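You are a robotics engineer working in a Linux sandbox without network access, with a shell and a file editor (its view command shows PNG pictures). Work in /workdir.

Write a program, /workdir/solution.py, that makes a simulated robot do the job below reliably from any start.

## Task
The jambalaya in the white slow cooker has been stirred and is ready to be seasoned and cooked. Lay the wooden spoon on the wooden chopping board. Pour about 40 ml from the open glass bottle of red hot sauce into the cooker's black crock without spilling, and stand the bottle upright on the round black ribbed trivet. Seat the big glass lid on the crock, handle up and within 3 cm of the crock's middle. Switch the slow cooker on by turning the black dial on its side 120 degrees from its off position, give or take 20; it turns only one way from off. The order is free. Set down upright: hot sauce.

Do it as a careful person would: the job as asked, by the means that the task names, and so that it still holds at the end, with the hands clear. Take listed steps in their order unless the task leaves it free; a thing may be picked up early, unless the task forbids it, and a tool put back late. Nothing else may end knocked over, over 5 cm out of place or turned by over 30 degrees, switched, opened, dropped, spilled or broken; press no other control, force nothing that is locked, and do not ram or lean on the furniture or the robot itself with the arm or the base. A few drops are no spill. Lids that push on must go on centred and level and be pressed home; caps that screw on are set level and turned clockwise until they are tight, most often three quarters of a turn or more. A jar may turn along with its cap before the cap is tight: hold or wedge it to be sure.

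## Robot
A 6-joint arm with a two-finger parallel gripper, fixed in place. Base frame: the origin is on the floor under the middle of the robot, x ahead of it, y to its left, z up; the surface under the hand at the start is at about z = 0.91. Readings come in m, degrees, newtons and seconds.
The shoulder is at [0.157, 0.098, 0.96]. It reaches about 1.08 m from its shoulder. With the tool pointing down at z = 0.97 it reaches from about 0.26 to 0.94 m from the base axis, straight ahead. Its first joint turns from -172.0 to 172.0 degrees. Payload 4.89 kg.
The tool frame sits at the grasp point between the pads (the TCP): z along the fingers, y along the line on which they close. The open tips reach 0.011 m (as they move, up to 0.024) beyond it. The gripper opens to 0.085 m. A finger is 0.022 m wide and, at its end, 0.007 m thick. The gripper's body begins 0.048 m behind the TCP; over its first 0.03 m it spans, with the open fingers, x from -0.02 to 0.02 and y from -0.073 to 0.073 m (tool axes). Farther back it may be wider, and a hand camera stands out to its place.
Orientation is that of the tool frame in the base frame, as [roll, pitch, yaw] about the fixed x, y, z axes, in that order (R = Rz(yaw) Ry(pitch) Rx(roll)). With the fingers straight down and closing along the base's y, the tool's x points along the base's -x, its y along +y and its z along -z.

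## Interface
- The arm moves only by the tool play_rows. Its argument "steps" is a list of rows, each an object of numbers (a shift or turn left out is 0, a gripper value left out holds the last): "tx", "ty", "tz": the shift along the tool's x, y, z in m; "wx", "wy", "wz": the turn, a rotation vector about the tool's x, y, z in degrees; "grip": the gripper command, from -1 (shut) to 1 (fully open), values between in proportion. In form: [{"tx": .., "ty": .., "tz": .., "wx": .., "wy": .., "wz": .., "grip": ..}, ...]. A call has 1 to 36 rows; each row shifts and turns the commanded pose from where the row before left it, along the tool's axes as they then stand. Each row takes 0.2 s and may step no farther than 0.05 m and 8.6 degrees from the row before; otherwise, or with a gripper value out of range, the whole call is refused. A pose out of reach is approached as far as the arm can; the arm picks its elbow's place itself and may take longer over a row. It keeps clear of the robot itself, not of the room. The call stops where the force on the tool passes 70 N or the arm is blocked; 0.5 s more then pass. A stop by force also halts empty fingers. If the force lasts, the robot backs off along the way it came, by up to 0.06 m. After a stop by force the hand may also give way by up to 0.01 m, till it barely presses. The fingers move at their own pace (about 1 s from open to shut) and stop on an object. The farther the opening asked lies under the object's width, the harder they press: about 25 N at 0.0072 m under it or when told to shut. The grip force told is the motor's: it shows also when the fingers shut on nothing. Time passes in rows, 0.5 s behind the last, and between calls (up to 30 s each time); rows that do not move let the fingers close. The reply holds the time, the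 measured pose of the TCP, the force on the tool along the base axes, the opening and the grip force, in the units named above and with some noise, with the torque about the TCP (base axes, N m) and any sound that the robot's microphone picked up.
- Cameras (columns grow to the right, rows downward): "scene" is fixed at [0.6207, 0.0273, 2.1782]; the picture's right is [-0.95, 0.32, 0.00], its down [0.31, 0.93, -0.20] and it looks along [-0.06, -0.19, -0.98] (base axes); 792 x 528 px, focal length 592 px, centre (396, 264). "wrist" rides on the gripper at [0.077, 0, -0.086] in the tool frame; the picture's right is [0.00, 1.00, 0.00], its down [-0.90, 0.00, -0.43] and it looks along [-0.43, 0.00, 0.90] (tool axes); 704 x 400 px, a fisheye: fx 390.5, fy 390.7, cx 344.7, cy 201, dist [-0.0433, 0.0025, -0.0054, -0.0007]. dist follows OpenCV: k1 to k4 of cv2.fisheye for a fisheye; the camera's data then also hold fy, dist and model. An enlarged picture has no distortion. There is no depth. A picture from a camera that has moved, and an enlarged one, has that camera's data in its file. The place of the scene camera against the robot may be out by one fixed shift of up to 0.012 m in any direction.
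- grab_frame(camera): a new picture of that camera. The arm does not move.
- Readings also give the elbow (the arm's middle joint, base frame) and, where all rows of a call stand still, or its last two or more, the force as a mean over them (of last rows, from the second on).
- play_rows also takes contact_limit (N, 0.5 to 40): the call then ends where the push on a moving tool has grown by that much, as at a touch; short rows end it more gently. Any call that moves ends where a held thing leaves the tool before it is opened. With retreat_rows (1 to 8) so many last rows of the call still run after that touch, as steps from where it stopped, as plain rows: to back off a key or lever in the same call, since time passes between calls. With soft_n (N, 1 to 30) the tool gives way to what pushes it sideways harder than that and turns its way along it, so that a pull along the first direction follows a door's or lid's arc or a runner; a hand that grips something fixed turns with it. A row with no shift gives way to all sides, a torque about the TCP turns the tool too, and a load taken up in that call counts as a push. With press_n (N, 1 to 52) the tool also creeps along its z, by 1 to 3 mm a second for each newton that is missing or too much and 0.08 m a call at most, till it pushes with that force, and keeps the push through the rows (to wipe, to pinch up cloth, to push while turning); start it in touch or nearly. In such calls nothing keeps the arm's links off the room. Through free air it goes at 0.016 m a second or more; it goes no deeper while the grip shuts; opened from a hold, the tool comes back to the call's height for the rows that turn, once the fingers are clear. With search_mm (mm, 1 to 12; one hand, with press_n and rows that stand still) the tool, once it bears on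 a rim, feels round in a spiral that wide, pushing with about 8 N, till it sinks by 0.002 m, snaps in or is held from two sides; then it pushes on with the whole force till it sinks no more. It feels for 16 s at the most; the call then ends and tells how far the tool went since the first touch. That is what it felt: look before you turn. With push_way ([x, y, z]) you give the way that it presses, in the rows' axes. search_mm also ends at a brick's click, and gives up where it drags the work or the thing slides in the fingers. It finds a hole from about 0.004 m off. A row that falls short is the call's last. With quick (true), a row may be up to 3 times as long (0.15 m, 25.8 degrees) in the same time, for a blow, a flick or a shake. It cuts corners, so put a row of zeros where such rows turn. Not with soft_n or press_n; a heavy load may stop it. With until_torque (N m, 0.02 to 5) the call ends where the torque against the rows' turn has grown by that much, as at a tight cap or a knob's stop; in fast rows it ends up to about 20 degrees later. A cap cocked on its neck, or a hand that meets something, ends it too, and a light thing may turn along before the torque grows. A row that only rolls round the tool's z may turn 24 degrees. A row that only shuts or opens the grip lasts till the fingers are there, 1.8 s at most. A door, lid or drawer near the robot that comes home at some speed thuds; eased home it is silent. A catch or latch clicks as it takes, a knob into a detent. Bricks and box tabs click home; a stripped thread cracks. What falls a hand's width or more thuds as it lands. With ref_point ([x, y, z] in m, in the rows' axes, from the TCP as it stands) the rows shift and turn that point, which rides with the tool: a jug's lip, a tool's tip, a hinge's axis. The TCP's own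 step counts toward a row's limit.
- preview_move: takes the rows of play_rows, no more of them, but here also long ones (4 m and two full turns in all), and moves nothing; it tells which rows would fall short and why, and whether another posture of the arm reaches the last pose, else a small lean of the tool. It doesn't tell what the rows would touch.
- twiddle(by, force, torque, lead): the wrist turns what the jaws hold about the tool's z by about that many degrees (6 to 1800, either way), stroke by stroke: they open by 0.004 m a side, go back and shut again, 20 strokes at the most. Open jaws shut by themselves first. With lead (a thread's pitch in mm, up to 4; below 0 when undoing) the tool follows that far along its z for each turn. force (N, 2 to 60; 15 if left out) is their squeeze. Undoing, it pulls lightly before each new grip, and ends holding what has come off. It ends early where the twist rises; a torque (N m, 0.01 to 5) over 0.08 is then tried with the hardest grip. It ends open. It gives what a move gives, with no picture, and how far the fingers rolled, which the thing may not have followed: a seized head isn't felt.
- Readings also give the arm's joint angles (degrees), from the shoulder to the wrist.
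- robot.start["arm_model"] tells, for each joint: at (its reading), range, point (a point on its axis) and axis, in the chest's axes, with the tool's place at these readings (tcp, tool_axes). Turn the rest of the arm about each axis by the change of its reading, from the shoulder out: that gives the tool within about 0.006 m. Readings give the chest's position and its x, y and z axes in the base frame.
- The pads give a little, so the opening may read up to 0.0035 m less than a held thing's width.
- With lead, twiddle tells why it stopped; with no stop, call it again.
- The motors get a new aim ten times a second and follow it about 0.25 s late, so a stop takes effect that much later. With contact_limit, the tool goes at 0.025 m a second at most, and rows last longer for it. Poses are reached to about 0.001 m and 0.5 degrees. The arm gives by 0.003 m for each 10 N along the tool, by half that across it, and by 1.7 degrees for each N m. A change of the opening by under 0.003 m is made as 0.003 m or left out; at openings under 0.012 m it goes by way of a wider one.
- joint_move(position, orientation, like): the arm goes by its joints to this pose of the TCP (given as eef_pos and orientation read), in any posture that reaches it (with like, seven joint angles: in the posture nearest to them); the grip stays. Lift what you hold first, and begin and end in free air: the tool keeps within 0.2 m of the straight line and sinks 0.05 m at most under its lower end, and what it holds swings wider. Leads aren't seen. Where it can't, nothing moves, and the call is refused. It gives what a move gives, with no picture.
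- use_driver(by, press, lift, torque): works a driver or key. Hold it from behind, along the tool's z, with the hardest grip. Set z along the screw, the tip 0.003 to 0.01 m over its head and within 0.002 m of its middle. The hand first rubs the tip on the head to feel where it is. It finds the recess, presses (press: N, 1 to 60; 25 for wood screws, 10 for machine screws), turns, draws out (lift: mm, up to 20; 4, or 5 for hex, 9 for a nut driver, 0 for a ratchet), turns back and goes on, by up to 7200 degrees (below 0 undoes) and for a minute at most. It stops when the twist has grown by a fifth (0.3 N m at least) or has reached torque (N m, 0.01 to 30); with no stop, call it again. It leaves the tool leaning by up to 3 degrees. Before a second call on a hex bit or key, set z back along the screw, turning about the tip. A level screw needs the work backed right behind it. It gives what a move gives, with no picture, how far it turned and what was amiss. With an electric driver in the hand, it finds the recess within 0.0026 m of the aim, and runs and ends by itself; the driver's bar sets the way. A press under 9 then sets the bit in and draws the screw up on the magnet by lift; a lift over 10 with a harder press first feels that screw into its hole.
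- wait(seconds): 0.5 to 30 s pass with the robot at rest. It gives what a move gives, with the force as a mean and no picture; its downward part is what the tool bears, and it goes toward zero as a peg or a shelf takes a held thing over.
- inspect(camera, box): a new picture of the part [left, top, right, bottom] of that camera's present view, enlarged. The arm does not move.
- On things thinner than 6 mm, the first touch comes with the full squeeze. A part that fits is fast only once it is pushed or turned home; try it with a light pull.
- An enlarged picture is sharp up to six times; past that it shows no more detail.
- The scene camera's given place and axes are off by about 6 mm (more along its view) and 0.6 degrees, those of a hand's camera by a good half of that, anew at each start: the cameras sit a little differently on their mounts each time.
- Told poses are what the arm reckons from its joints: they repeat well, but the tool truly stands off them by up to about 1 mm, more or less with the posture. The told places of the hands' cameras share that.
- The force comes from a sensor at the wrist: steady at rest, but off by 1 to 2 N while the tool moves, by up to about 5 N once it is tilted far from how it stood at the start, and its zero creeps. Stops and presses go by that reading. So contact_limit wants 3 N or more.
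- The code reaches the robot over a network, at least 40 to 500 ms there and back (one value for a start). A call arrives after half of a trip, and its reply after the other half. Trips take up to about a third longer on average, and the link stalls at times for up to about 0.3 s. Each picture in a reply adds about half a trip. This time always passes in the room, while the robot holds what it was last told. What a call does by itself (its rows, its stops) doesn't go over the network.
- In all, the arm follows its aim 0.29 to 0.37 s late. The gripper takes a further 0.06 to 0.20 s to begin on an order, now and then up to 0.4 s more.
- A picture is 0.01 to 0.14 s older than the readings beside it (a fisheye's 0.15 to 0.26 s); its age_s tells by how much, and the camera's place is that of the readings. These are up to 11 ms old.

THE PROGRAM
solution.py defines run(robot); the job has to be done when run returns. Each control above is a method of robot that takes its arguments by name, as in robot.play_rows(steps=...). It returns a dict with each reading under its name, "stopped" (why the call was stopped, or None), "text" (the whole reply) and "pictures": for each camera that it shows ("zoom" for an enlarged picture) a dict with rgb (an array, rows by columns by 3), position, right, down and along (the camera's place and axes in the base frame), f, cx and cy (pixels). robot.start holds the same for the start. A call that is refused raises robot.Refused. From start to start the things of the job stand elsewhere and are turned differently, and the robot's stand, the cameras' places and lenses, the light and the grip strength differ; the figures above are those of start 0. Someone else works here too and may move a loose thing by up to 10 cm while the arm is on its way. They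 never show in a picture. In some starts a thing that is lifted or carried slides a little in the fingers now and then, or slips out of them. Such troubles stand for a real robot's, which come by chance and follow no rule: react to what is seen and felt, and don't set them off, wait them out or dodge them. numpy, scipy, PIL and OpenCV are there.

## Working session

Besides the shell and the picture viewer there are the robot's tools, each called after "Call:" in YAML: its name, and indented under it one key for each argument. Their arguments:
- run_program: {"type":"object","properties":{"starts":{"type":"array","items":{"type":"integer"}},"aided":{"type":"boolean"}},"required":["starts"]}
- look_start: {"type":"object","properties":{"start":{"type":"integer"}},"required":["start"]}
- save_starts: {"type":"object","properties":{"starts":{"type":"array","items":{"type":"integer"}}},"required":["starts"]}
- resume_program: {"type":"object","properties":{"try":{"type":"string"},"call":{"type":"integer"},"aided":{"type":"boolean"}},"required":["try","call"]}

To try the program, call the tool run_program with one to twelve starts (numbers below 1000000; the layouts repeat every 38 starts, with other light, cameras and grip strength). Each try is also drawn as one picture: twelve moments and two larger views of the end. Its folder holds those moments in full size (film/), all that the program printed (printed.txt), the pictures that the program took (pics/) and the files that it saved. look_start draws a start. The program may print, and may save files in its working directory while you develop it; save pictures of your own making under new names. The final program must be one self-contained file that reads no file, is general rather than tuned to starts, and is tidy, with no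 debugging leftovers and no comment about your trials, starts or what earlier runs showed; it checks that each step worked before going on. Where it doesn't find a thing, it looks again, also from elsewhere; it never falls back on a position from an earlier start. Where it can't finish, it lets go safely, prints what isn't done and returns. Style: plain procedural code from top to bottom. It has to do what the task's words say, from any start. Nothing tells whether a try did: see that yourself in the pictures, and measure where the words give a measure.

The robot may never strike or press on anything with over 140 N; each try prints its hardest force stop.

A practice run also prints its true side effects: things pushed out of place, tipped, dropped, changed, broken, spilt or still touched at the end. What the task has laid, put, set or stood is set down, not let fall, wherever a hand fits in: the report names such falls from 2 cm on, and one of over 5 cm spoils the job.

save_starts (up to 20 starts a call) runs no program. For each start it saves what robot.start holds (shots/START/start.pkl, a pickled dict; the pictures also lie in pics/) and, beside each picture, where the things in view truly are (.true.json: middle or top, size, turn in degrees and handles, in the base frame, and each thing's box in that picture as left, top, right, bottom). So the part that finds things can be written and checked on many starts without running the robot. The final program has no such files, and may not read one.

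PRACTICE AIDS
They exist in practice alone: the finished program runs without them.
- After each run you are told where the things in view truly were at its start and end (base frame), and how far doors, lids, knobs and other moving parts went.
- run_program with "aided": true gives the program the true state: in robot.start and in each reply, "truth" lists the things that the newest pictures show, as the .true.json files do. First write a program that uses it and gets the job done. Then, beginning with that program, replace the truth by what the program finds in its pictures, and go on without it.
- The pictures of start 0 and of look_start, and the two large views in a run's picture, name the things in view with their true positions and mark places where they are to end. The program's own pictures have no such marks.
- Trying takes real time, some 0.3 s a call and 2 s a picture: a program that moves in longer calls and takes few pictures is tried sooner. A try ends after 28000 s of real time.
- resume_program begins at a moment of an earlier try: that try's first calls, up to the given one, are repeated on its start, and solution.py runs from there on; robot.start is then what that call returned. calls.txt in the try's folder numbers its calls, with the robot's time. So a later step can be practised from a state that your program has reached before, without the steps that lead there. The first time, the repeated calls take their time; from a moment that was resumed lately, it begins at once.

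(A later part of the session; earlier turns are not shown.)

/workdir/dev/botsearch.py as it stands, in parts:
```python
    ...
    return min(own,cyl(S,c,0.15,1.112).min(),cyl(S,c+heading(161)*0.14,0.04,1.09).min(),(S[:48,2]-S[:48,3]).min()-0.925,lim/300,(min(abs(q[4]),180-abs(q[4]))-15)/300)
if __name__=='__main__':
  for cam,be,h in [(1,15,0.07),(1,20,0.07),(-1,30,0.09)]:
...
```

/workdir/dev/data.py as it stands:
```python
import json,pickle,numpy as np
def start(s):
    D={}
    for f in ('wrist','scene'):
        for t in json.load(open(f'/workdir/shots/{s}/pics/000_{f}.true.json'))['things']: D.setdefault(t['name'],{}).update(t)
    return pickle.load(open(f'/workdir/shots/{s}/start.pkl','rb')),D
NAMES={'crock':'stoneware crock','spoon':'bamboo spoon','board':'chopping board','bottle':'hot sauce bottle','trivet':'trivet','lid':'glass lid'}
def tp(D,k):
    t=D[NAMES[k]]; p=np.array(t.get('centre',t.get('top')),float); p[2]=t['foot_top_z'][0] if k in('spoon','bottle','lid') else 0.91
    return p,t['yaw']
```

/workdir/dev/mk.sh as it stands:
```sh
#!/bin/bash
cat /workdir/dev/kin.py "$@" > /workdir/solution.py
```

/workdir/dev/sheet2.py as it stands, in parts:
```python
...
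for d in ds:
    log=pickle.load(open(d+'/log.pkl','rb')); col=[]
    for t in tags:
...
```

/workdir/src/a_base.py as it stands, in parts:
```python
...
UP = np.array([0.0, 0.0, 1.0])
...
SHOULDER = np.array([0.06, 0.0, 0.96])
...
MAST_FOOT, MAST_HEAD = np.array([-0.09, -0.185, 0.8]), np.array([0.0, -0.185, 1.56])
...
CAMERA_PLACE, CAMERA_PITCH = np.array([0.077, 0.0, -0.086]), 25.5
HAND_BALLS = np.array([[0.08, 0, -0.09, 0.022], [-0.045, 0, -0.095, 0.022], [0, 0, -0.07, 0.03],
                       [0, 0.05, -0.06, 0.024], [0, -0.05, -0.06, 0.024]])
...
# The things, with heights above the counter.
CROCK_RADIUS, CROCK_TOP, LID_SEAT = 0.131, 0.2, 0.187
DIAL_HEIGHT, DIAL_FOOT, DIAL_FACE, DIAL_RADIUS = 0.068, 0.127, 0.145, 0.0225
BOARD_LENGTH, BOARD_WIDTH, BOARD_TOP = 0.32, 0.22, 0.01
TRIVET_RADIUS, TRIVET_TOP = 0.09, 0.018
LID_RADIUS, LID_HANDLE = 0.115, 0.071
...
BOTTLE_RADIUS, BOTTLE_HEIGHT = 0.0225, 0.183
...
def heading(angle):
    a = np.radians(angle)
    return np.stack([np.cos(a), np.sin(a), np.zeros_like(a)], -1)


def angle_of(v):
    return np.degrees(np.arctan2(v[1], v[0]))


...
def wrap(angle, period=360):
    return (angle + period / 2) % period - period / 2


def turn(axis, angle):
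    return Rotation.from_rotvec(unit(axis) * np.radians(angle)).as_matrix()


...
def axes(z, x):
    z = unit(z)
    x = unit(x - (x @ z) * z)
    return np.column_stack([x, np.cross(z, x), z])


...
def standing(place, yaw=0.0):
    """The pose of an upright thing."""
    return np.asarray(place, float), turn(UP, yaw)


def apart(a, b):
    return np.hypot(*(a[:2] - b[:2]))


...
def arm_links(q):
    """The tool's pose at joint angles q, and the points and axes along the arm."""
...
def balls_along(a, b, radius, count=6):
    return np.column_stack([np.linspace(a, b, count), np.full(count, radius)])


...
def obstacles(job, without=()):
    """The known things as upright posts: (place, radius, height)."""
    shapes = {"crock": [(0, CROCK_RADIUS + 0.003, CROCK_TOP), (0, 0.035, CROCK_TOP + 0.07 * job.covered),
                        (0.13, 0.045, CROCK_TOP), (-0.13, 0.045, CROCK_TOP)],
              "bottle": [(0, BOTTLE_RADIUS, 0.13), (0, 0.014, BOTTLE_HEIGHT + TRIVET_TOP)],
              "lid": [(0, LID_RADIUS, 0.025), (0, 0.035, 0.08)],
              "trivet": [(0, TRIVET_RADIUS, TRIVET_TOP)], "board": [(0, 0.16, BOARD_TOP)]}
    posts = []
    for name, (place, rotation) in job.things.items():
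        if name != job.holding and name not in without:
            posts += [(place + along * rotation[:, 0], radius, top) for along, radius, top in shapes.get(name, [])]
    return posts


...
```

View /workdir/view/a.png

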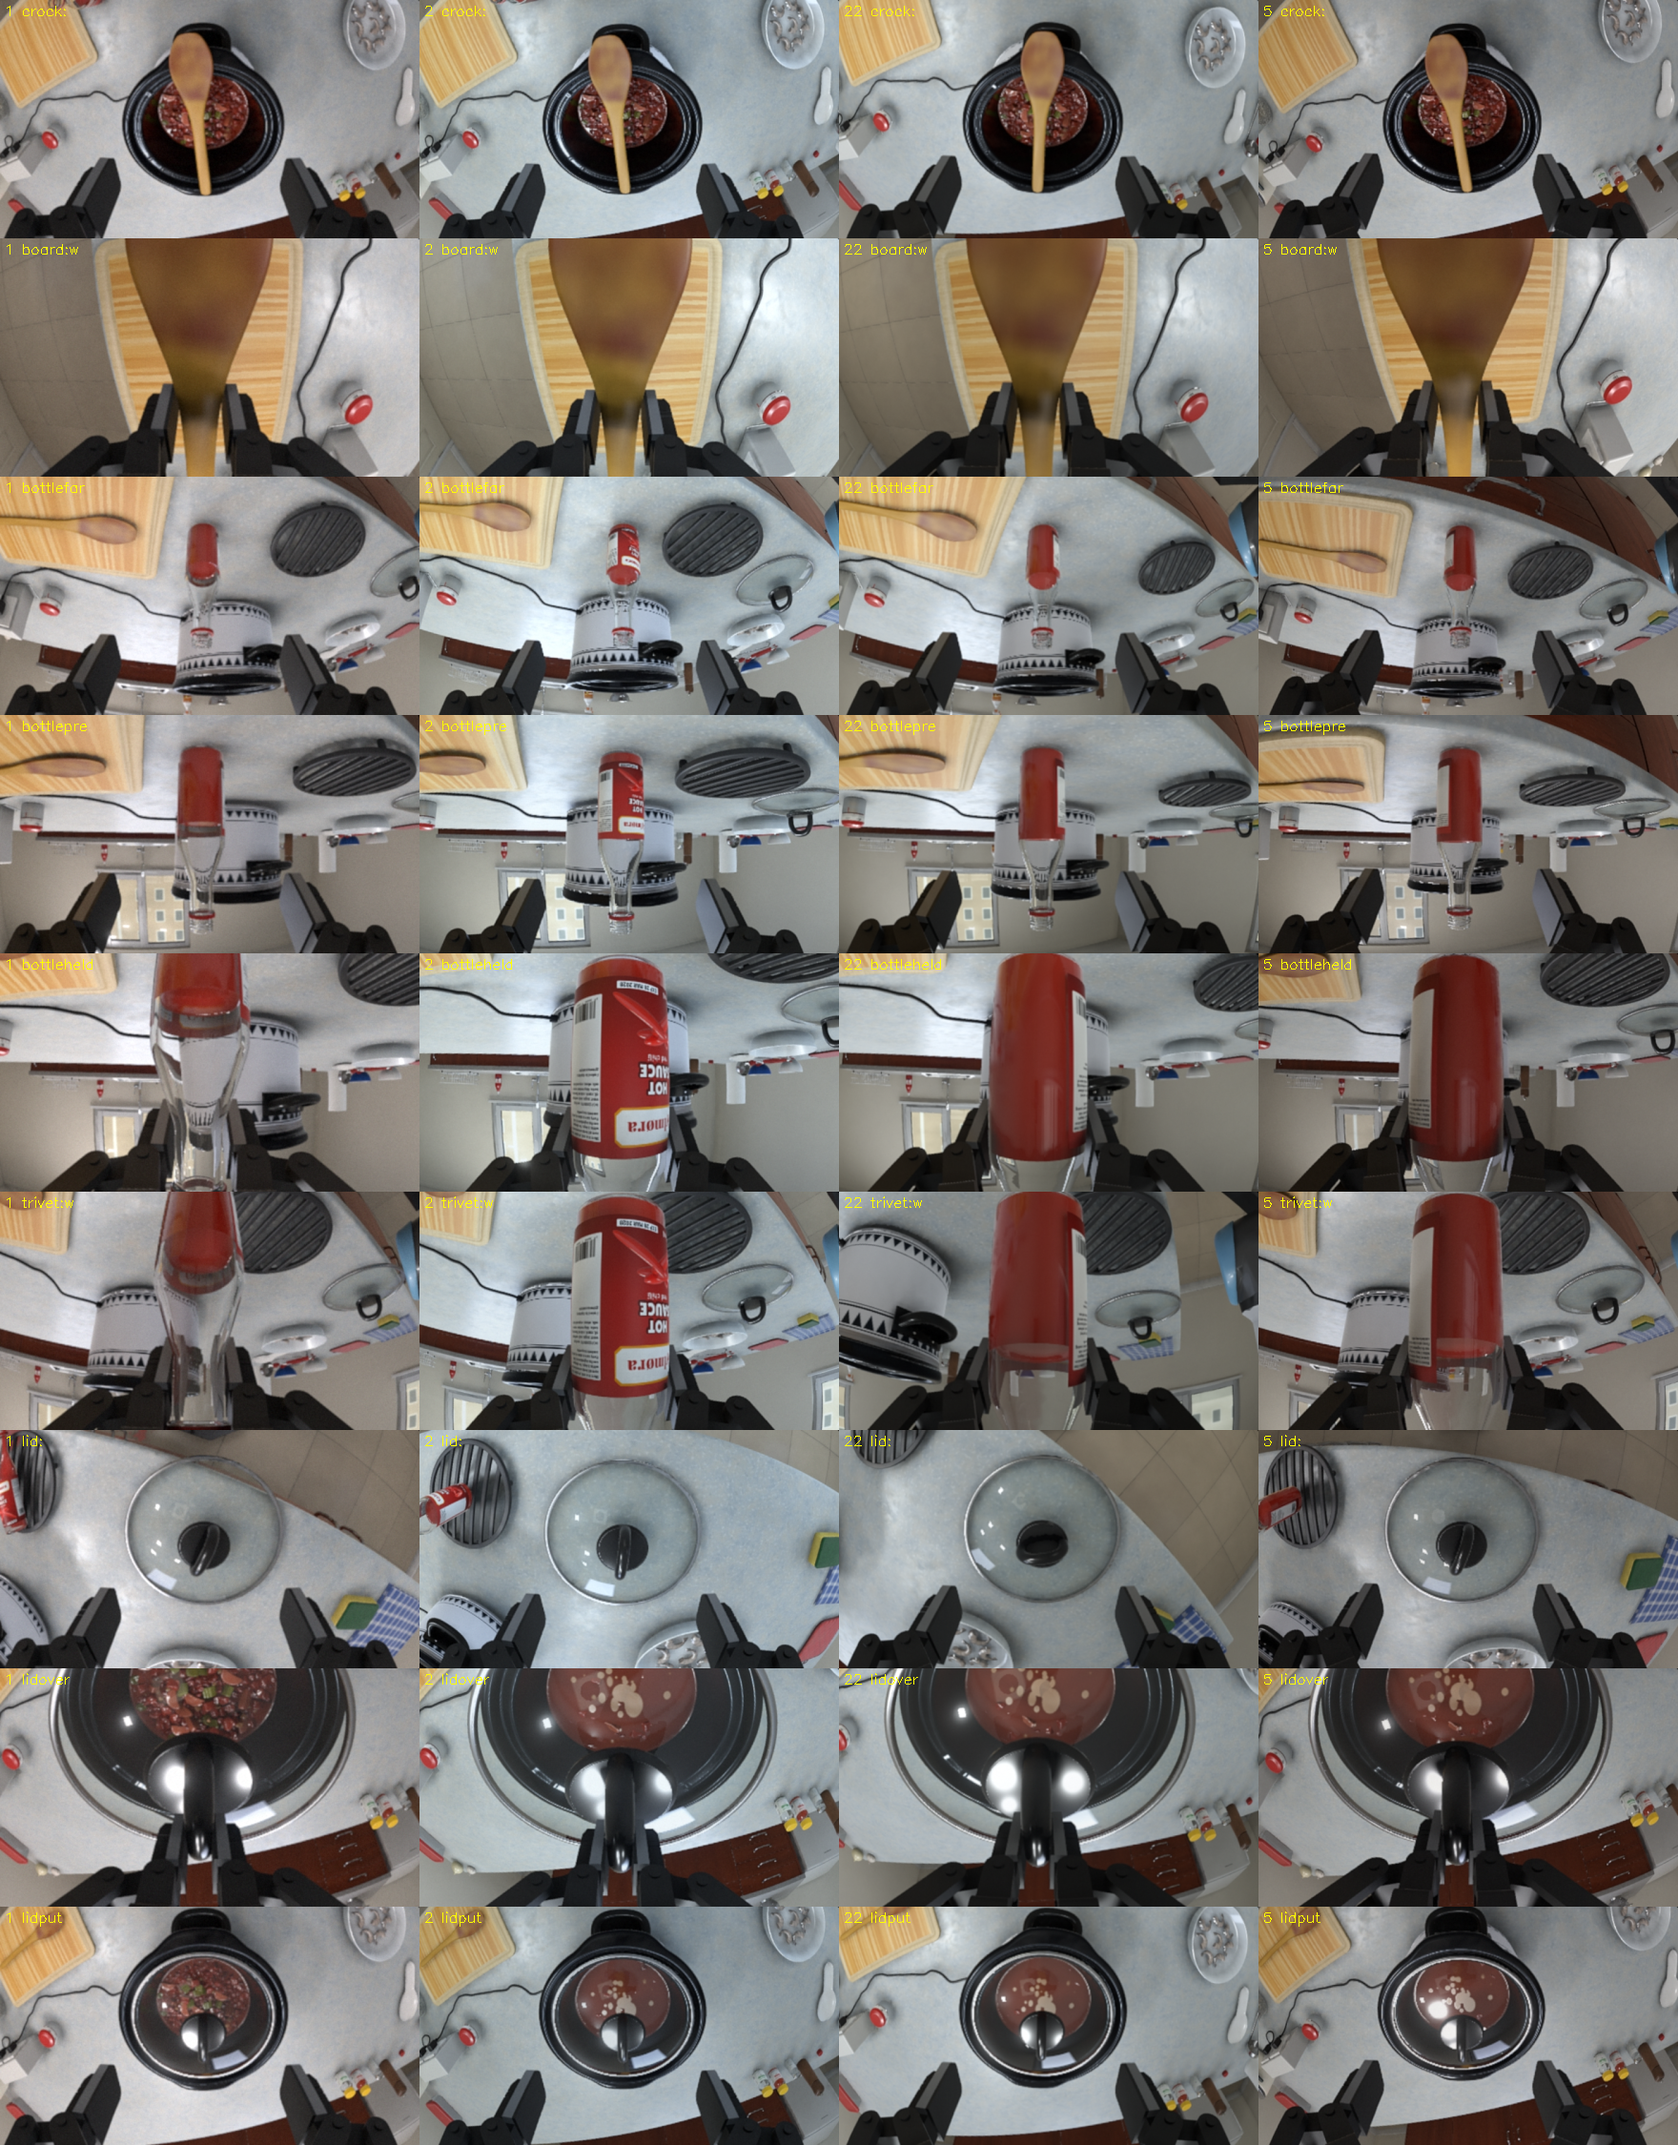

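```bash
cd /workdir && cat > src/b_cam.py <<'E'


# ---------------------------------------------------------------- pictures

def project(picture, points):
    """The pixel places of points in the base frame; NaN for points behind the camera."""
    offset = np.asarray(points) - picture["position"]
    x, y, z = offset @ picture["right"], offset @ picture["down"], offset @ picture["along"]
    scale = 1 / np.where(z > 0.01, z, np.nan)
    if picture.get("model") == "fisheye":
        radius = np.hypot(x, y) + 1e-9
        angle = np.arctan(radius * scale)
        scale = angle * np.polyval([*picture["dist"][::-1], 1], angle ** 2) / radius
    return np.stack([picture["cx"] + picture["f"] * x * scale - 0.5,
                     picture["cy"] + picture.get("fy", picture["f"]) * y * scale - 0.5], -1)


def camera_at(eye, target, behind):
    """The tool's pose for the hand camera to look from eye at target, standing out toward behind."""
    rotation = axes(target - eye, behind) @ turn([0, 1, 0], CAMERA_PITCH)
    return eye - rotation @ CAMERA_PLACE, rotation


def robot_balls(job, with_load):
    """Balls that cover the robot as it stands, its fingers and what they hold."""
    (tcp, rotation), (elbow, wrist1, wrist2, wrist3, side, link) = arm_links(np.delete(job.now["joint angles"], 2))
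    pad = job.now["opening"] / 2 + 0.007
    hand = [job.load if with_load else np.zeros((0, 4)), HAND_BALLS]
    for sign in (1, -1):
        hand += [balls_along([0, sign * pad, 0.022 - 0.27 * pad], [0, sign * (pad + 0.004), -0.03], 0.0145, 8),
                 balls_along([0, sign * (pad + 0.008), -0.03], [0, sign * 0.055, -0.06], 0.019)]
    hand = np.vstack(hand)
    return np.vstack([np.column_stack([tcp + hand[:, :3] @ rotation.T, hand[:, 3]]),
                      balls_along(SHOULDER - 0.15 * UP, SHOULDER, 0.085),
                      balls_along(SHOULDER, SHOULDER + 0.15 * side, 0.08),
                      balls_along(SHOULDER + 0.138 * side, elbow + 0.138 * side, 0.06, 12),
                      balls_along(elbow + 0.15 * side, elbow, 0.075), balls_along(elbow, wrist1, 0.05, 12),
                      balls_along(wrist1 - 0.025 * side, wrist2, 0.052), balls_along(wrist2 - 0.025 * link, wrist3, 0.052),
                      balls_along(wrist3 - 0.025 * rotation[:, 2], tcp - 0.11 * rotation[:, 2], 0.05),
                      balls_along(MAST_FOOT, MAST_FOOT + 0.8 * UP, 0.04, 25),
                      balls_along(MAST_HEAD - 0.08 * heading(90), MAST_HEAD + 0.08 * heading(90), 0.09)])


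def with_maps(job, picture, with_load=True):
    """The picture with maps of how dark, wooden and red each pixel is, from -1 to 1, measured against
    the pale counter. Where the robot hides the view they are NaN."""
    rgb = cv2.GaussianBlur(picture["rgb"].astype(np.float32), (0, 0), 0.7)
    palest = rgb.min(axis=2)
    low, high = np.percentile(palest, [70, 90])
    r, g, b = np.moveaxis(np.log((rgb + 4) / (np.median(rgb[(palest >= low) & (palest <= high)], axis=0) + 4)), 2, 0)
    light = (r + g + b) / 3
    maps = {"dark": (np.log(0.52) - light) / 0.45,
            "wood": np.minimum(np.minimum(g - b - 0.17, 0.45 + g - b - 1.2 * (r - g)) / 0.15, (r - np.log(0.3)) / 0.3),
            "red": (r - g - np.maximum(g - b, 0) - 0.2) / 0.2}
    hidden = np.zeros(light.shape, np.uint8)
    balls = robot_balls(job, with_load)
    distances = np.linalg.norm(balls[:, :3] - picture["position"], axis=1)
    for (u, v), distance, radius in zip(project(picture, balls[:, :3]), distances, balls[:, 3]):
        if distance > 1.3 * radius and abs(u) + abs(v) < 5000:
            cv2.circle(hidden, (int(u), int(v)), int(picture["f"] * np.arcsin(radius / distance)), 1, -1)
    return {**picture, **{name: np.where(hidden, np.nan, np.clip(values, -1, 1)).astype(np.float32)
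                          for name, values in maps.items()}}


def sample(picture, name, points):
    """A map's values at points in the base frame; NaN where they cannot be seen."""
    u, v = np.moveaxis(np.nan_to_num(project(picture, points), nan=-9), -1, 0)
    return ndimage.map_coordinates(picture[name], [v, u], order=1, cval=np.nan)
E
cat > dev/lib.py <<'E'
import sys,pickle,glob,os,time
sys.path.insert(0,'/workdir/dev')
import data
G={}
for f in sorted(glob.glob('/workdir/src/[a-y]_*.py')): exec(compile(open(f).read(),f,'exec'),globals())
def mkjob(now,st=None):
    j=SimpleNamespace(now=now,things={},holding=None,load=np.zeros((0,4)),covered=False)
    if st: vars(j).update(st)
    return j
def truth(T):
    out={}
    for k,t in T.items():
        if k=='dial': out[k]=(np.array(t['centre']),angle_of(-np.array(t['axis']))); continue
        p=np.array(t.get('centre',t.get('top')),float); p[2]=t['foot_top_z'][0] if k in('spoon','bottle','lid') else 0.91
        out[k]=(p,t['yaw'])
    return out
def starts(rng=range(40)):
    for s in rng:
        r,D=data.start(s)
        yield s,r,truth({k:D[n] for k,n in data.NAMES.items() if n in D})
def logs(pattern,tags):
    for d in sorted(sum([glob.glob('/workdir/'+g) for g in pattern.split(',')],[])):
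        if not os.path.exists(d+'/log.pkl'): continue
        for i,(tag,c,T,now,n,st) in enumerate(pickle.load(open(d+'/log.pkl','rb'))):
            if any(tag.startswith(t) for t in tags): yield f'{d.split("/")[-1]}/{i}:{tag}',c,truth(T),mkjob(now,st),T
def sheet(ims,cols,path='/workdir/view/a.png',W=None):
    if W: ims=[cv2.resize(i,(W,int(W*i.shape[0]/i.shape[1])),interpolation=cv2.INTER_AREA) for i in ims]
    H=max(i.shape[0] for i in ims);W=max(i.shape[1] for i in ims)
    ims=[cv2.copyMakeBorder(i,0,H-i.shape[0],0,W-i.shape[1],cv2.BORDER_CONSTANT) for i in ims]
    while len(ims)%cols: ims.append(ims[0]*0)
    cv2.imwrite(path,np.vstack([np.hstack(ims[i:i+cols]) for i in range(0,len(ims),cols)]))
def label(im,t):
    im=np.ascontiguousarray(im); cv2.putText(im,str(t),(4,22),0,0.7,(0,255,255),2); return im
def mapim(v):
    im=np.dstack([(v['dark']+1)*100,(v['wood']+1)*127,(v['red']+1)*127]); im[np.isnan(im)]=90; return im.astype(np.uint8)
E
cat > dev/t_maps.py <<'E'
from lib import *
ims=[]
for s,r,T in starts([0,2,6,7,11,15,27,28,30,33,19,9]):
    v=with_maps(mkjob(r),r['pictures']['scene']); ims+=[label(mapim(v),s)]
for n,c,T,job,_ in logs('runs/014_start2',['crock:','board:w','bottlefar','bottlepre','trivet:w','lid:','lidput','dial:']):
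    ims+=[label(mapim(with_maps(job,c)),n)]
sheet(ims,4,W=480)
E
python dev/t_maps.py
```

```text
(no output)
```

View /workdir/view/a.png

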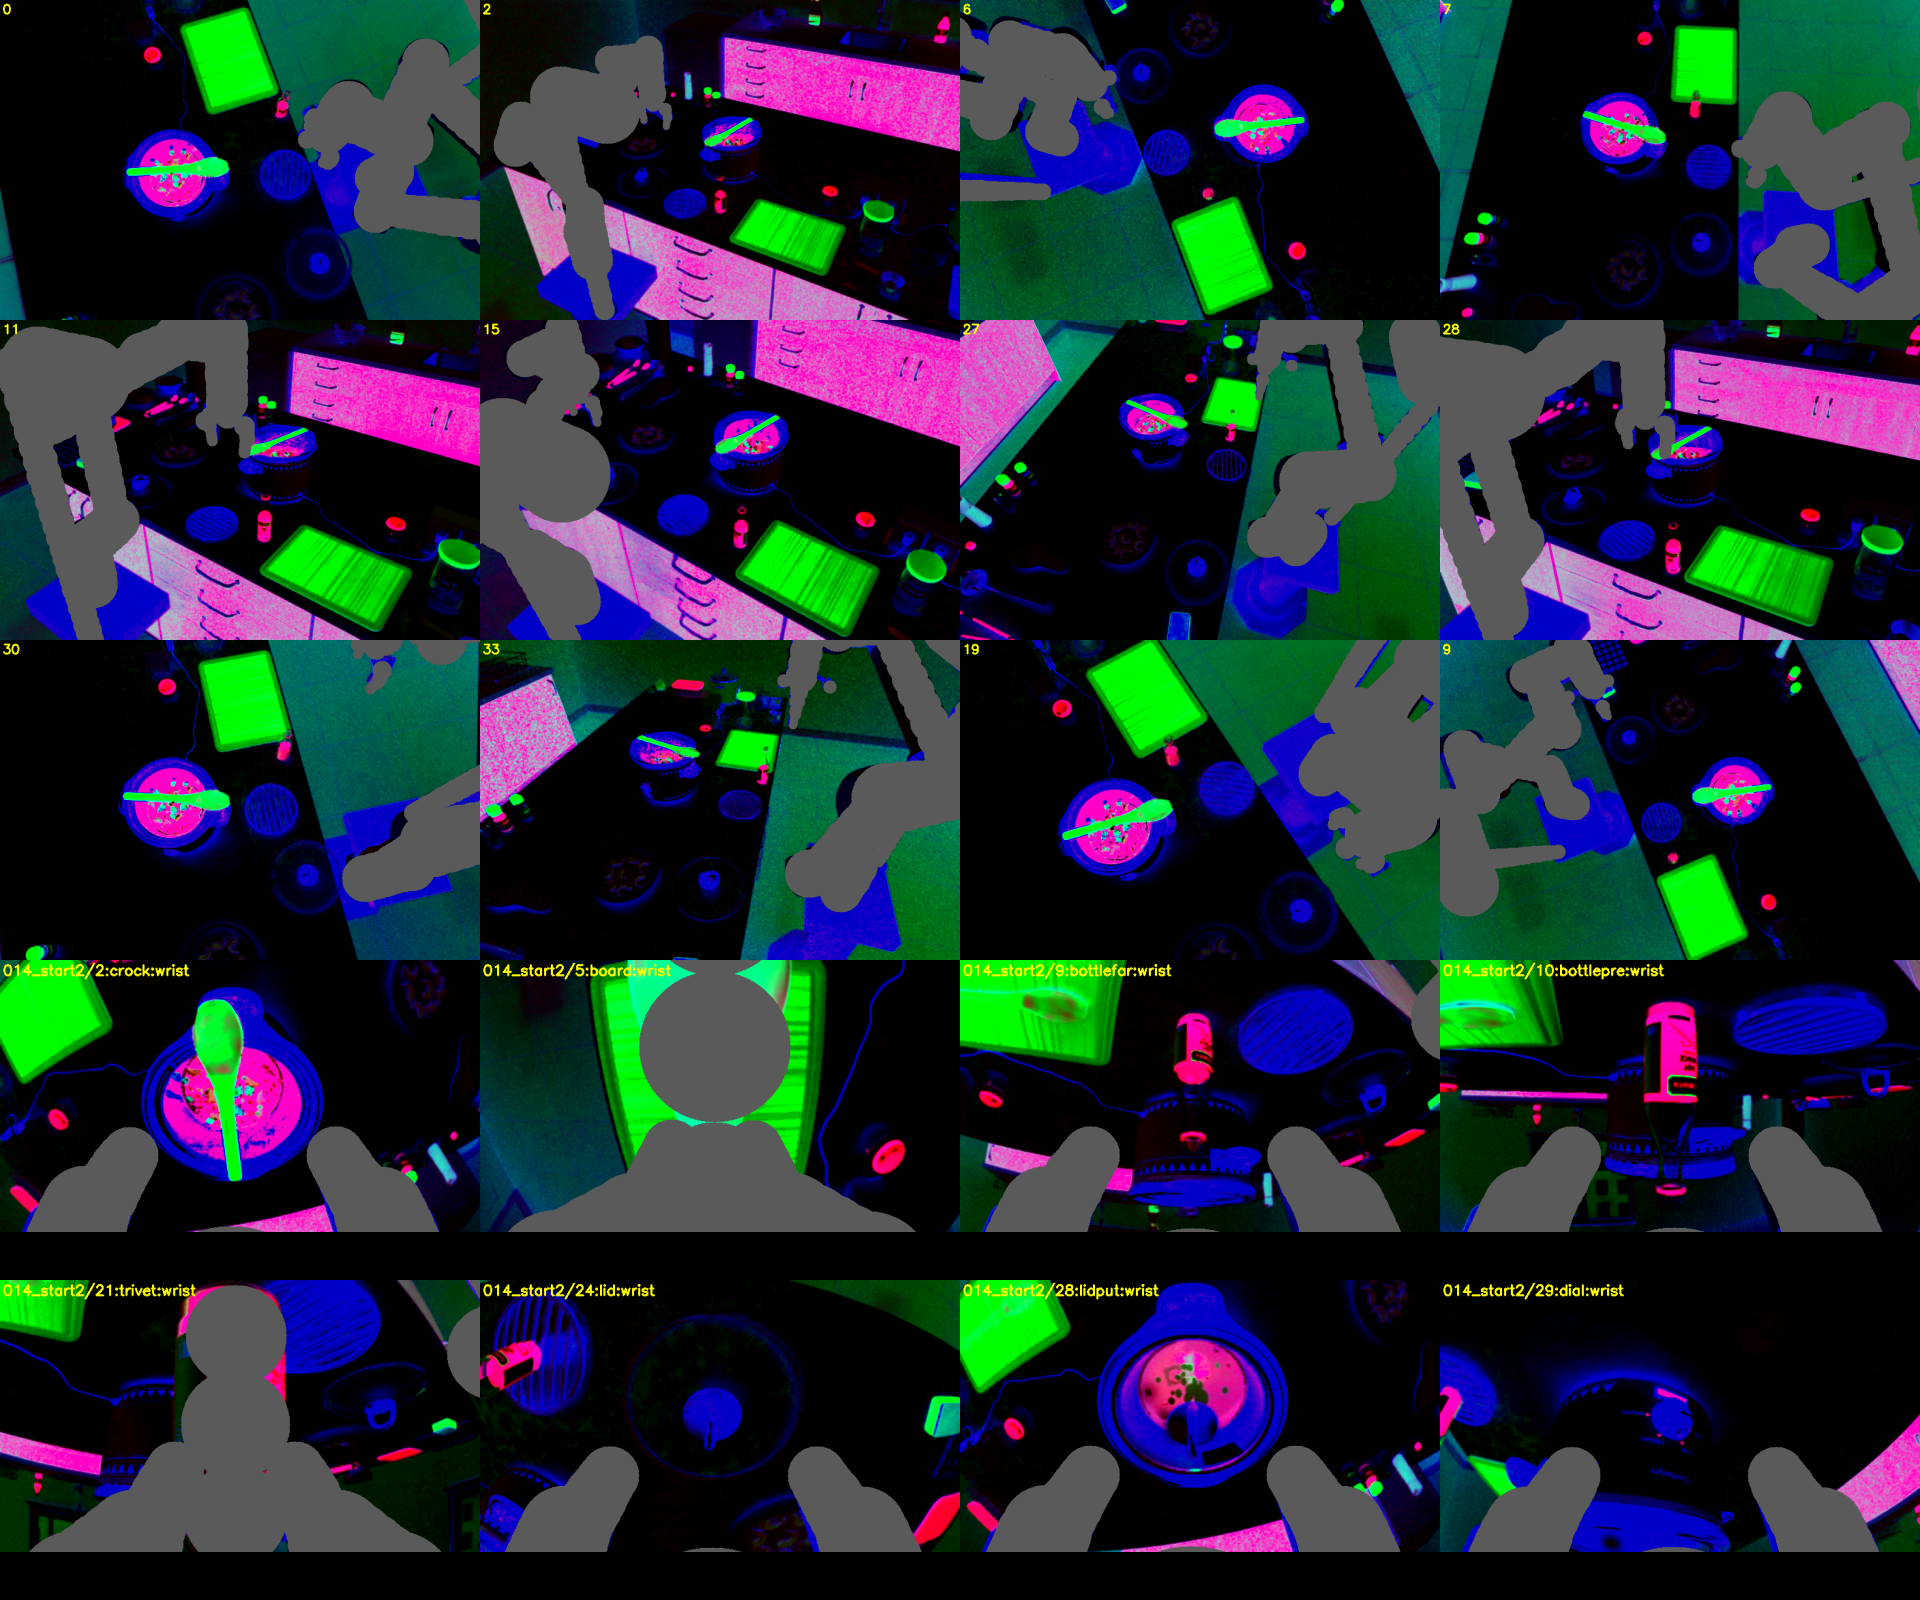

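```bash
cd /workdir && cat > dev/t_rect.py <<'E'
from lib import *
def rectify(c,o,ex,ey,xr,yr,s):
    X,Y=np.meshgrid(np.arange(xr[0],xr[1],s),np.arange(yr[1],yr[0],-s))
    uv=project(c,o+X[...,None]*ex+Y[...,None]*ey).astype(np.float32)
    im=cv2.remap(c['rgb'][...,::-1],uv[...,0],uv[...,1],cv2.INTER_CUBIC); g=0.01 if s<0.0004 else 0.02
    for y in np.arange(np.ceil(yr[0]/g)*g,yr[1],g):
        v=int(round((yr[1]-y)/s)); cv2.putText(im,'%d'%round(y*1000),(0,v+4),0,0.4,(0,255,255),1)
        for x in np.arange(np.ceil(xr[0]/g)*g,xr[1],g): cv2.circle(im,(int(round((x-xr[0])/s)),v),1,(0,255,0),-1)
    for x in np.arange(np.ceil(xr[0]/g)*g,xr[1],g): cv2.putText(im,'%d'%round(x*1000),(int(round((x-xr[0])/s))-8,10),0,0.35,(0,255,255),1)
    return im
if __name__=='__main__':
    ims=[]
    for n,c,T,job,_ in logs('runs/014_start2',['crock:']):
        p,y=T['spoon']; ims.append(rectify(c,p+UP*0.004,heading(y),heading(y+90),(-0.2,0.2),(-0.15,0.15),0.0005))
    for n,c,T,job,_ in logs('runs/014_start2',['lidput:']):
        p,y=T['crock']; ims.append(rectify(c,p+UP*0.195,heading(y),heading(y+90),(-0.2,0.2),(-0.15,0.15),0.0005))
    row=[]
    for n,c,T,job,_ in logs('runs/014*',['bottlepre']):
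        p,y=T['bottle']; a=angle_of(p-c['position']); row.append(rectify(c,p,heading(a-90),UP,(-0.05,0.05),(-0.02,0.2),0.00025)[:,:400])
    cv2.imwrite('view/a.png',np.vstack([np.hstack([i[:,:800] for i in ims]),np.hstack(row)]))
E
python dev/t_rect.py
```

```text
(no output)
```

View /workdir/view/a.png

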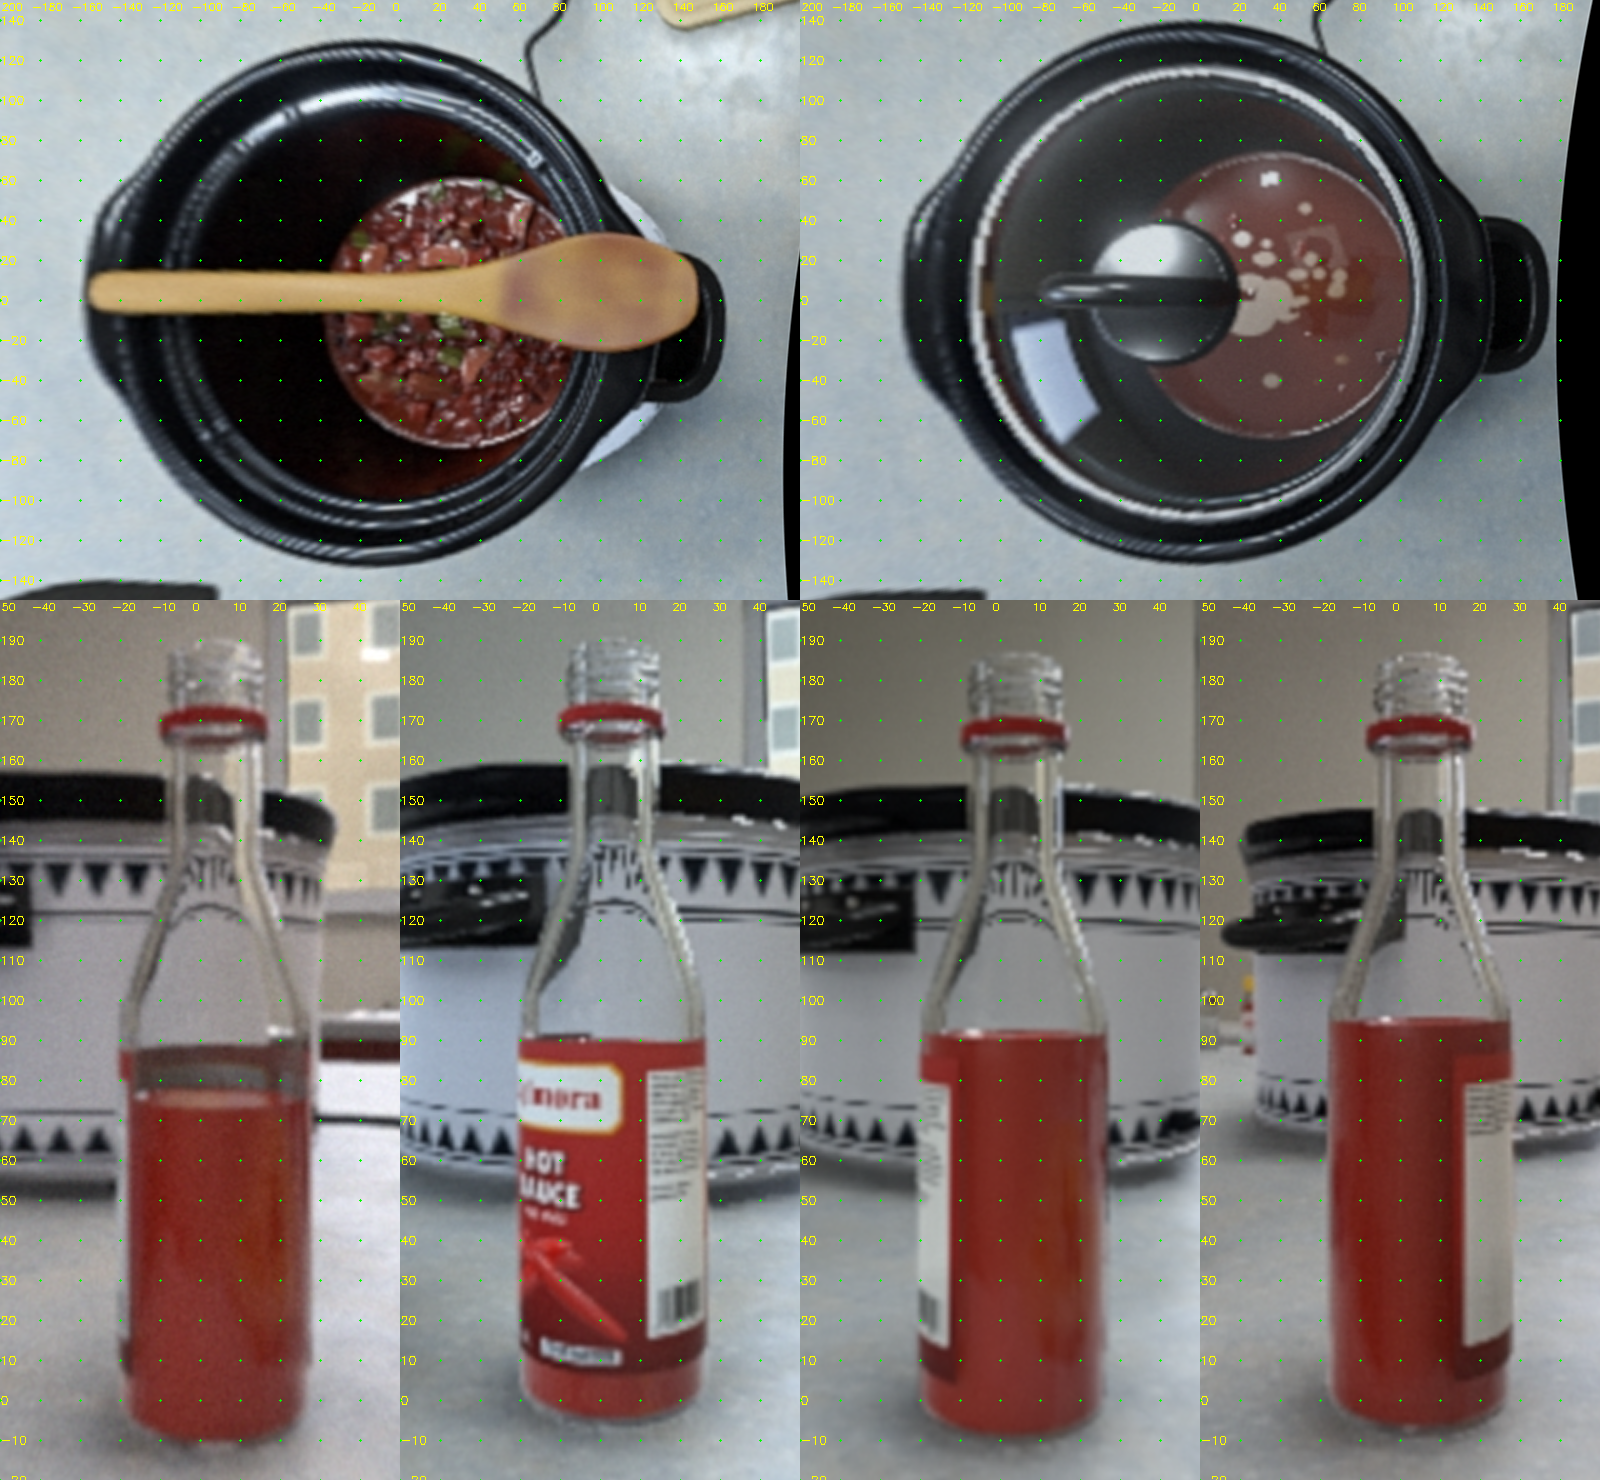

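```bash
cd /workdir && sed -i 's/^CROCK_RADIUS, CROCK_TOP, LID_SEAT = 0.131, 0.2, 0.187/CROCK_RADIUS, CROCK_TOP, LID_SEAT = 0.135, 0.2, 0.187/; s/(0, CROCK_RADIUS + 0.003, CROCK_TOP)/(0, CROCK_RADIUS, CROCK_TOP)/' src/a_base.py && cat > src/c_shapes.py <<'E'


# ---------------------------------------------------------------- what the things look like
# A shape is a list of terms (weight, map, inner, outer), with probe points in the thing's own axes.
# The map should be high at the inner points and low at the outer ones; either may be None.

def across(points, normals, gaps):
    """Pairs of probes on the two sides of an outline, at several gaps from it."""
    reach = np.reshape(gaps, (-1, 1, 1)) * np.broadcast_to(normals, np.shape(points))
    return (points - reach).reshape(-1, 3), (points + reach).reshape(-1, 3)


def arc(radius, height, count, middle=0, span=360):
    return radius * heading(middle + span * ((np.arange(count) + 0.5) / count - 0.5)) + height * UP


def rim(radius, height, gaps, count=24, middle=0, span=360):
    return across(arc(radius, height, count, middle, span), arc(1, 0, count, middle, span), gaps)


def sides(stations, gaps):
    """Probes across the two sides of an outline that is given as rows of (x, half width, z)."""
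    stations = np.asarray(stations, float)
    normals = np.repeat([[0, 1, 0], [0, -1, 0]], len(stations), axis=0)
    return across(np.vstack([stations, stations * [1, -1, 1]]), normals, gaps)


def ends(x, ys, z, gaps):
    """Probes across the two ends of an outline."""
    points = np.array([[sign * x, y, z] for sign in (1, -1) for y in ys])
    return across(points, np.sign(points) * [1, 0, 0], gaps)


def crock_shape():
    handles = np.vstack([arc(r, h, 3, a, 20) for a in (0, 180) for r, h in ((0.143, 0.195), (0.165, 0.135))])
    return [(0.55, "dark", *rim(CROCK_RADIUS, 0.193, [0.003, 0.008, 0.018])),
            (0.15, "dark", arc(0.118, 0.195, 12), None), (0.15, "red", arc(0.06, 0.17, 12), None),
            (0.15, "dark", handles, None)]


def spoon_shape(against):
    """The bowl lies toward +x."""
    x = np.linspace(-0.14, 0.14, 15)
    half = np.interp(x, [-0.15, 0, 0.04, 0.07, 0.1, 0.12, 0.15], [0.0105, 0.0095, 0.0135, 0.025, 0.029, 0.0275, 0.013])
    spine = np.column_stack([x, 0 * x, 0 * x + 0.005])
    return [(0.55, against, *sides(spine + np.outer(half, [0, 1, 0]), [0.002, 0.005, 0.009])),
            (0.15, against, *ends(0.15, [-0.004, 0.004], 0.005, [0.003, 0.008, 0.016])), (0.3, "wood", spine, None)]


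def board_shape():
    gaps, x = [0.004, 0.012, 0.025], np.linspace(-0.13, 0.13, 8)
    face = np.array([[a, b, BOARD_TOP] for a in x[::2] + 0.02 for b in (-0.07, 0, 0.07)])
    return [(0.35, "wood", *sides([[a, BOARD_WIDTH / 2 - 0.004, BOARD_TOP] for a in x], gaps)), (0.3, "wood", face, None),
            (0.35, "wood", *ends(BOARD_LENGTH / 2 - 0.004, np.linspace(-0.08, 0.08, 6), BOARD_TOP, gaps))]


def trivet_shape():
    face = np.vstack([arc(0.03, TRIVET_TOP, 5), arc(0.06, TRIVET_TOP, 11)])
    return [(0.65, "dark", *rim(TRIVET_RADIUS, 0.014, [0.003, 0.008, 0.016])), (0.2, "dark", face, None),
            (0.15, "red", None, face)]


def bottle_shape():
    """The camera stands toward +x."""
    gaps = [0.0015, 0.004, 0.008]
    wall = [[0, BOTTLE_RADIUS, h] for h in np.linspace(0.008, 0.08, 9)]
    body = np.vstack([arc(0.02, h, 3, 0, 120) for h in (0.008, 0.03, 0.055, 0.08)])
    return [(0.4, "red", *sides(wall, gaps)), (0.15, "red", body, None),
            (0.2, "red", *across(arc(0.02, 0.002, 7, 0, 120), arc(0.7, -0.7, 7, 0, 120), gaps)),
            (0.15, "red", *across(arc(0.019, 0.13, 5, 0, 120) - 0.05 * UP, UP, [0.0])[:1], arc(0.008, 0.145, 5, 0, 120)),
            (0.1, "red", arc(0.0125, 0.163, 7, 0, 160), None)]


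def lid_shape():
    """The handle's arch spans along x."""
    a = np.radians(np.linspace(35, 145, 9))
    spokes = np.column_stack([np.cos(a), 0 * a, np.sin(a)])
    arch = 0.045 * UP + 0.026 * spokes
    return [(0.4, "dark", *rim(0.034, 0.031, [0.002, 0.005, 0.011], 16)),
            (0.2, "dark", *across(arc(LID_RADIUS + 0.003, 0.004, 36), arc(1, 0, 36), [0.004])),
            (0.15, "dark", None, np.vstack([arc(0.065, 0.025, 12), arc(0.09, 0.015, 12)])),
            (0.25, "dark", np.vstack([arch + 0.004 * d for d in (spokes, [0, 1, 0], [0, -1, 0])]), None)]


SHAPES = {"crock": crock_shape(), "spoon": spoon_shape("wood"), "board": board_shape(), "trivet": trivet_shape(),
          "bottle": bottle_shape(), "lid": lid_shape()}


# ---------------------------------------------------------------- finding

def likeness(picture, shape, places, rotations):
    """For each pose, how much the picture looks like the shape there (up to 1), and the share in view."""
    total, seen = 0, 0
    for weight, name, inner, outer in shape:
        value = np.mean([sign * sample(picture, name, places[:, None] + points @ np.swapaxes(rotations, -1, -2))
                         for sign, points in ((1, inner), (-1, outer)) if points is not None], axis=0)
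        total = total + weight * np.nan_to_num(value).mean(axis=1)
        seen = seen + weight * np.isfinite(value).mean(axis=1)
    return total / np.sqrt(np.maximum(seen, 0.01)), seen


def refine(picture, shape, pose, shifts, turns=(), rounds=8):
    """Shift and turn a pose, by the given first steps and ever smaller ones, till the shape fits best."""
    ways = np.array([[*shift, 0, 0, 0] for shift in shifts] + [[0, 0, 0, *spin] for spin in turns])
    steps = (np.indices([3] * len(ways)).reshape(len(ways), -1).T + 1) % 3 - 1
    for size in 0.68 ** np.arange(rounds):
        moves = size * steps @ ways
        places, rotations = pose[0] + moves[:, :3], Rotation.from_rotvec(moves[:, 3:], degrees=True).as_matrix() @ pose[1]
        scores, seen = likeness(picture, shape, places, rotations)
        best = scores.argmax()
        pose = places[best], rotations[best]
    return pose, scores[best], seen[best]


GRIDS = {"crock": (0.025, range(0, 180, 30)), "spoon": (0.012, range(0, 360, 8)), "board": (0.035, range(0, 180, 20)),
         "trivet": (0.02, [0]), "bottle": (0.01, None), "lid": (0.014, range(0, 180, 30))}


def search(picture, name, middle, reach, keep=3):
    """The best fits of an upright thing within reach of a place and at its height, best first."""
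    step, yaws = GRIDS[name]
    places = np.mgrid[-reach:reach + step:step, -reach:reach + step:step, 0:1].reshape(3, -1).T
    places = middle + places[np.linalg.norm(places, axis=1) <= reach + step]
    places = places[(np.hypot(*(places - SHOULDER)[:, :2].T) > 0.2) & np.isfinite(sample(picture, "frame", places))]
    if not len(places):
        return []
    turnings = [angle_of((picture["position"] - places).T)] if yaws is None else [np.full(len(places), y) for y in yaws]
    scores = np.array([likeness(picture, SHAPES[name], places, Rotation.from_euler("z", t[:, None], degrees=True).as_matrix())[0]
                       for t in turnings])
    fits = []
    for _ in range(keep):
        k, best = np.unravel_index(scores.argmax(), scores.shape)
        turns = [UP * (yaws[1] - yaws[0]) / 2] if len(turnings) > 1 else []
        fits.append(refine(picture, SHAPES[name], standing(places[best], turnings[k][best]), np.eye(3)[:2] * step / 2, turns))
        scores[:, np.linalg.norm(places - places[best], axis=1) < 0.05] = -9
    return sorted(fits, key=lambda fit: -fit[1])
E
python - <<'E'
s=open('/workdir/src/b_cam.py').read()
s=s.replace('''    return {**picture, **{name:''','''    return {**picture, "frame": np.zeros_like(light), **{name:''')
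open('/workdir/src/b_cam.py','w').write(s)
E
cat > dev/t_scene.py <<'E'
from lib import *
names=sys.argv[1].split(',')
R={k:[] for k in names}
for s,r,T in starts():
    v=with_maps(mkjob(r),r['pictures']['scene'])
    for k in names:
        if k not in T: continue
        t=time.time(); p,y=T[k]
        fits=search(v,k,*((T['crock'][0]*[1,1,0]+UP*p[2],0.12) if k=='spoon' else (np.array([0.4,0,p[2]]),0.85)),keep=5)
        good=[f for f in fits if apart(f[0][0],p)<0.05]; bad=[f for f in fits if apart(f[0][0],p)>=0.1]
        g=good[0] if good else None
        row=(s,g[1] if g else -1,g[2] if g else 0,apart(g[0][0],p) if g else 1,wrap(angle_of(g[0][1][:,0])-y,360 if k=='spoon' else 180) if g else 0,bad[0][1] if bad else -1,time.time()-t)
        R[k].append(row)
        if row[1]-row[5]<0.15: print(k,np.round(row,3),bad and bad[0][0][0].round(2),p)
for k in names:
    a=np.array(R[k]); print(k,'score',np.percentile(a[:,1],[0,10,50,100]).round(2),'seen',a[:,2].min().round(2),'err',np.percentile(a[:,3],[50,90,100]).round(3),'yaw',np.percentile(abs(a[:,4]),[50,90,100]).round(1),'false',np.percentile(a[:,5],[50,90,100]).round(2),'t',a[:,6].mean().round(2))
E
python dev/t_scene.py crock,spoon,board,trivet,bottle,lid
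```

```text
Traceback (most recent call last):
  File "/workdir/dev/t_scene.py", line 1, in <module>
    from lib import *
  File "/workdir/dev/lib.py", line 5, in <module>
    for f in sorted(glob.glob('/workdir/src/[a-y]_*.py')): exec(compile(open(f).read(),f,'exec'),globals())
                                                           ~~~~^^^^^^^^^^^^^^^^^^^^^^^^^^^^^^^^^^^^^^^^^^^^
  File "/workdir/src/c_shapes.py", line 86, in <module>
    "bottle": bottle_shape(), "lid": lid_shape()}
                                     ~~~~~~~~~^^
  File "/workdir/src/c_shapes.py", line 82, in lid_shape
    (0.25, "dark", np.vstack([arch + 0.004 * d for d in (spokes, [0, 1, 0], [0, -1, 0])]), None)]
                                     ~~~~~~^~~
TypeError: can't multiply sequence by non-int of type 'float'
```

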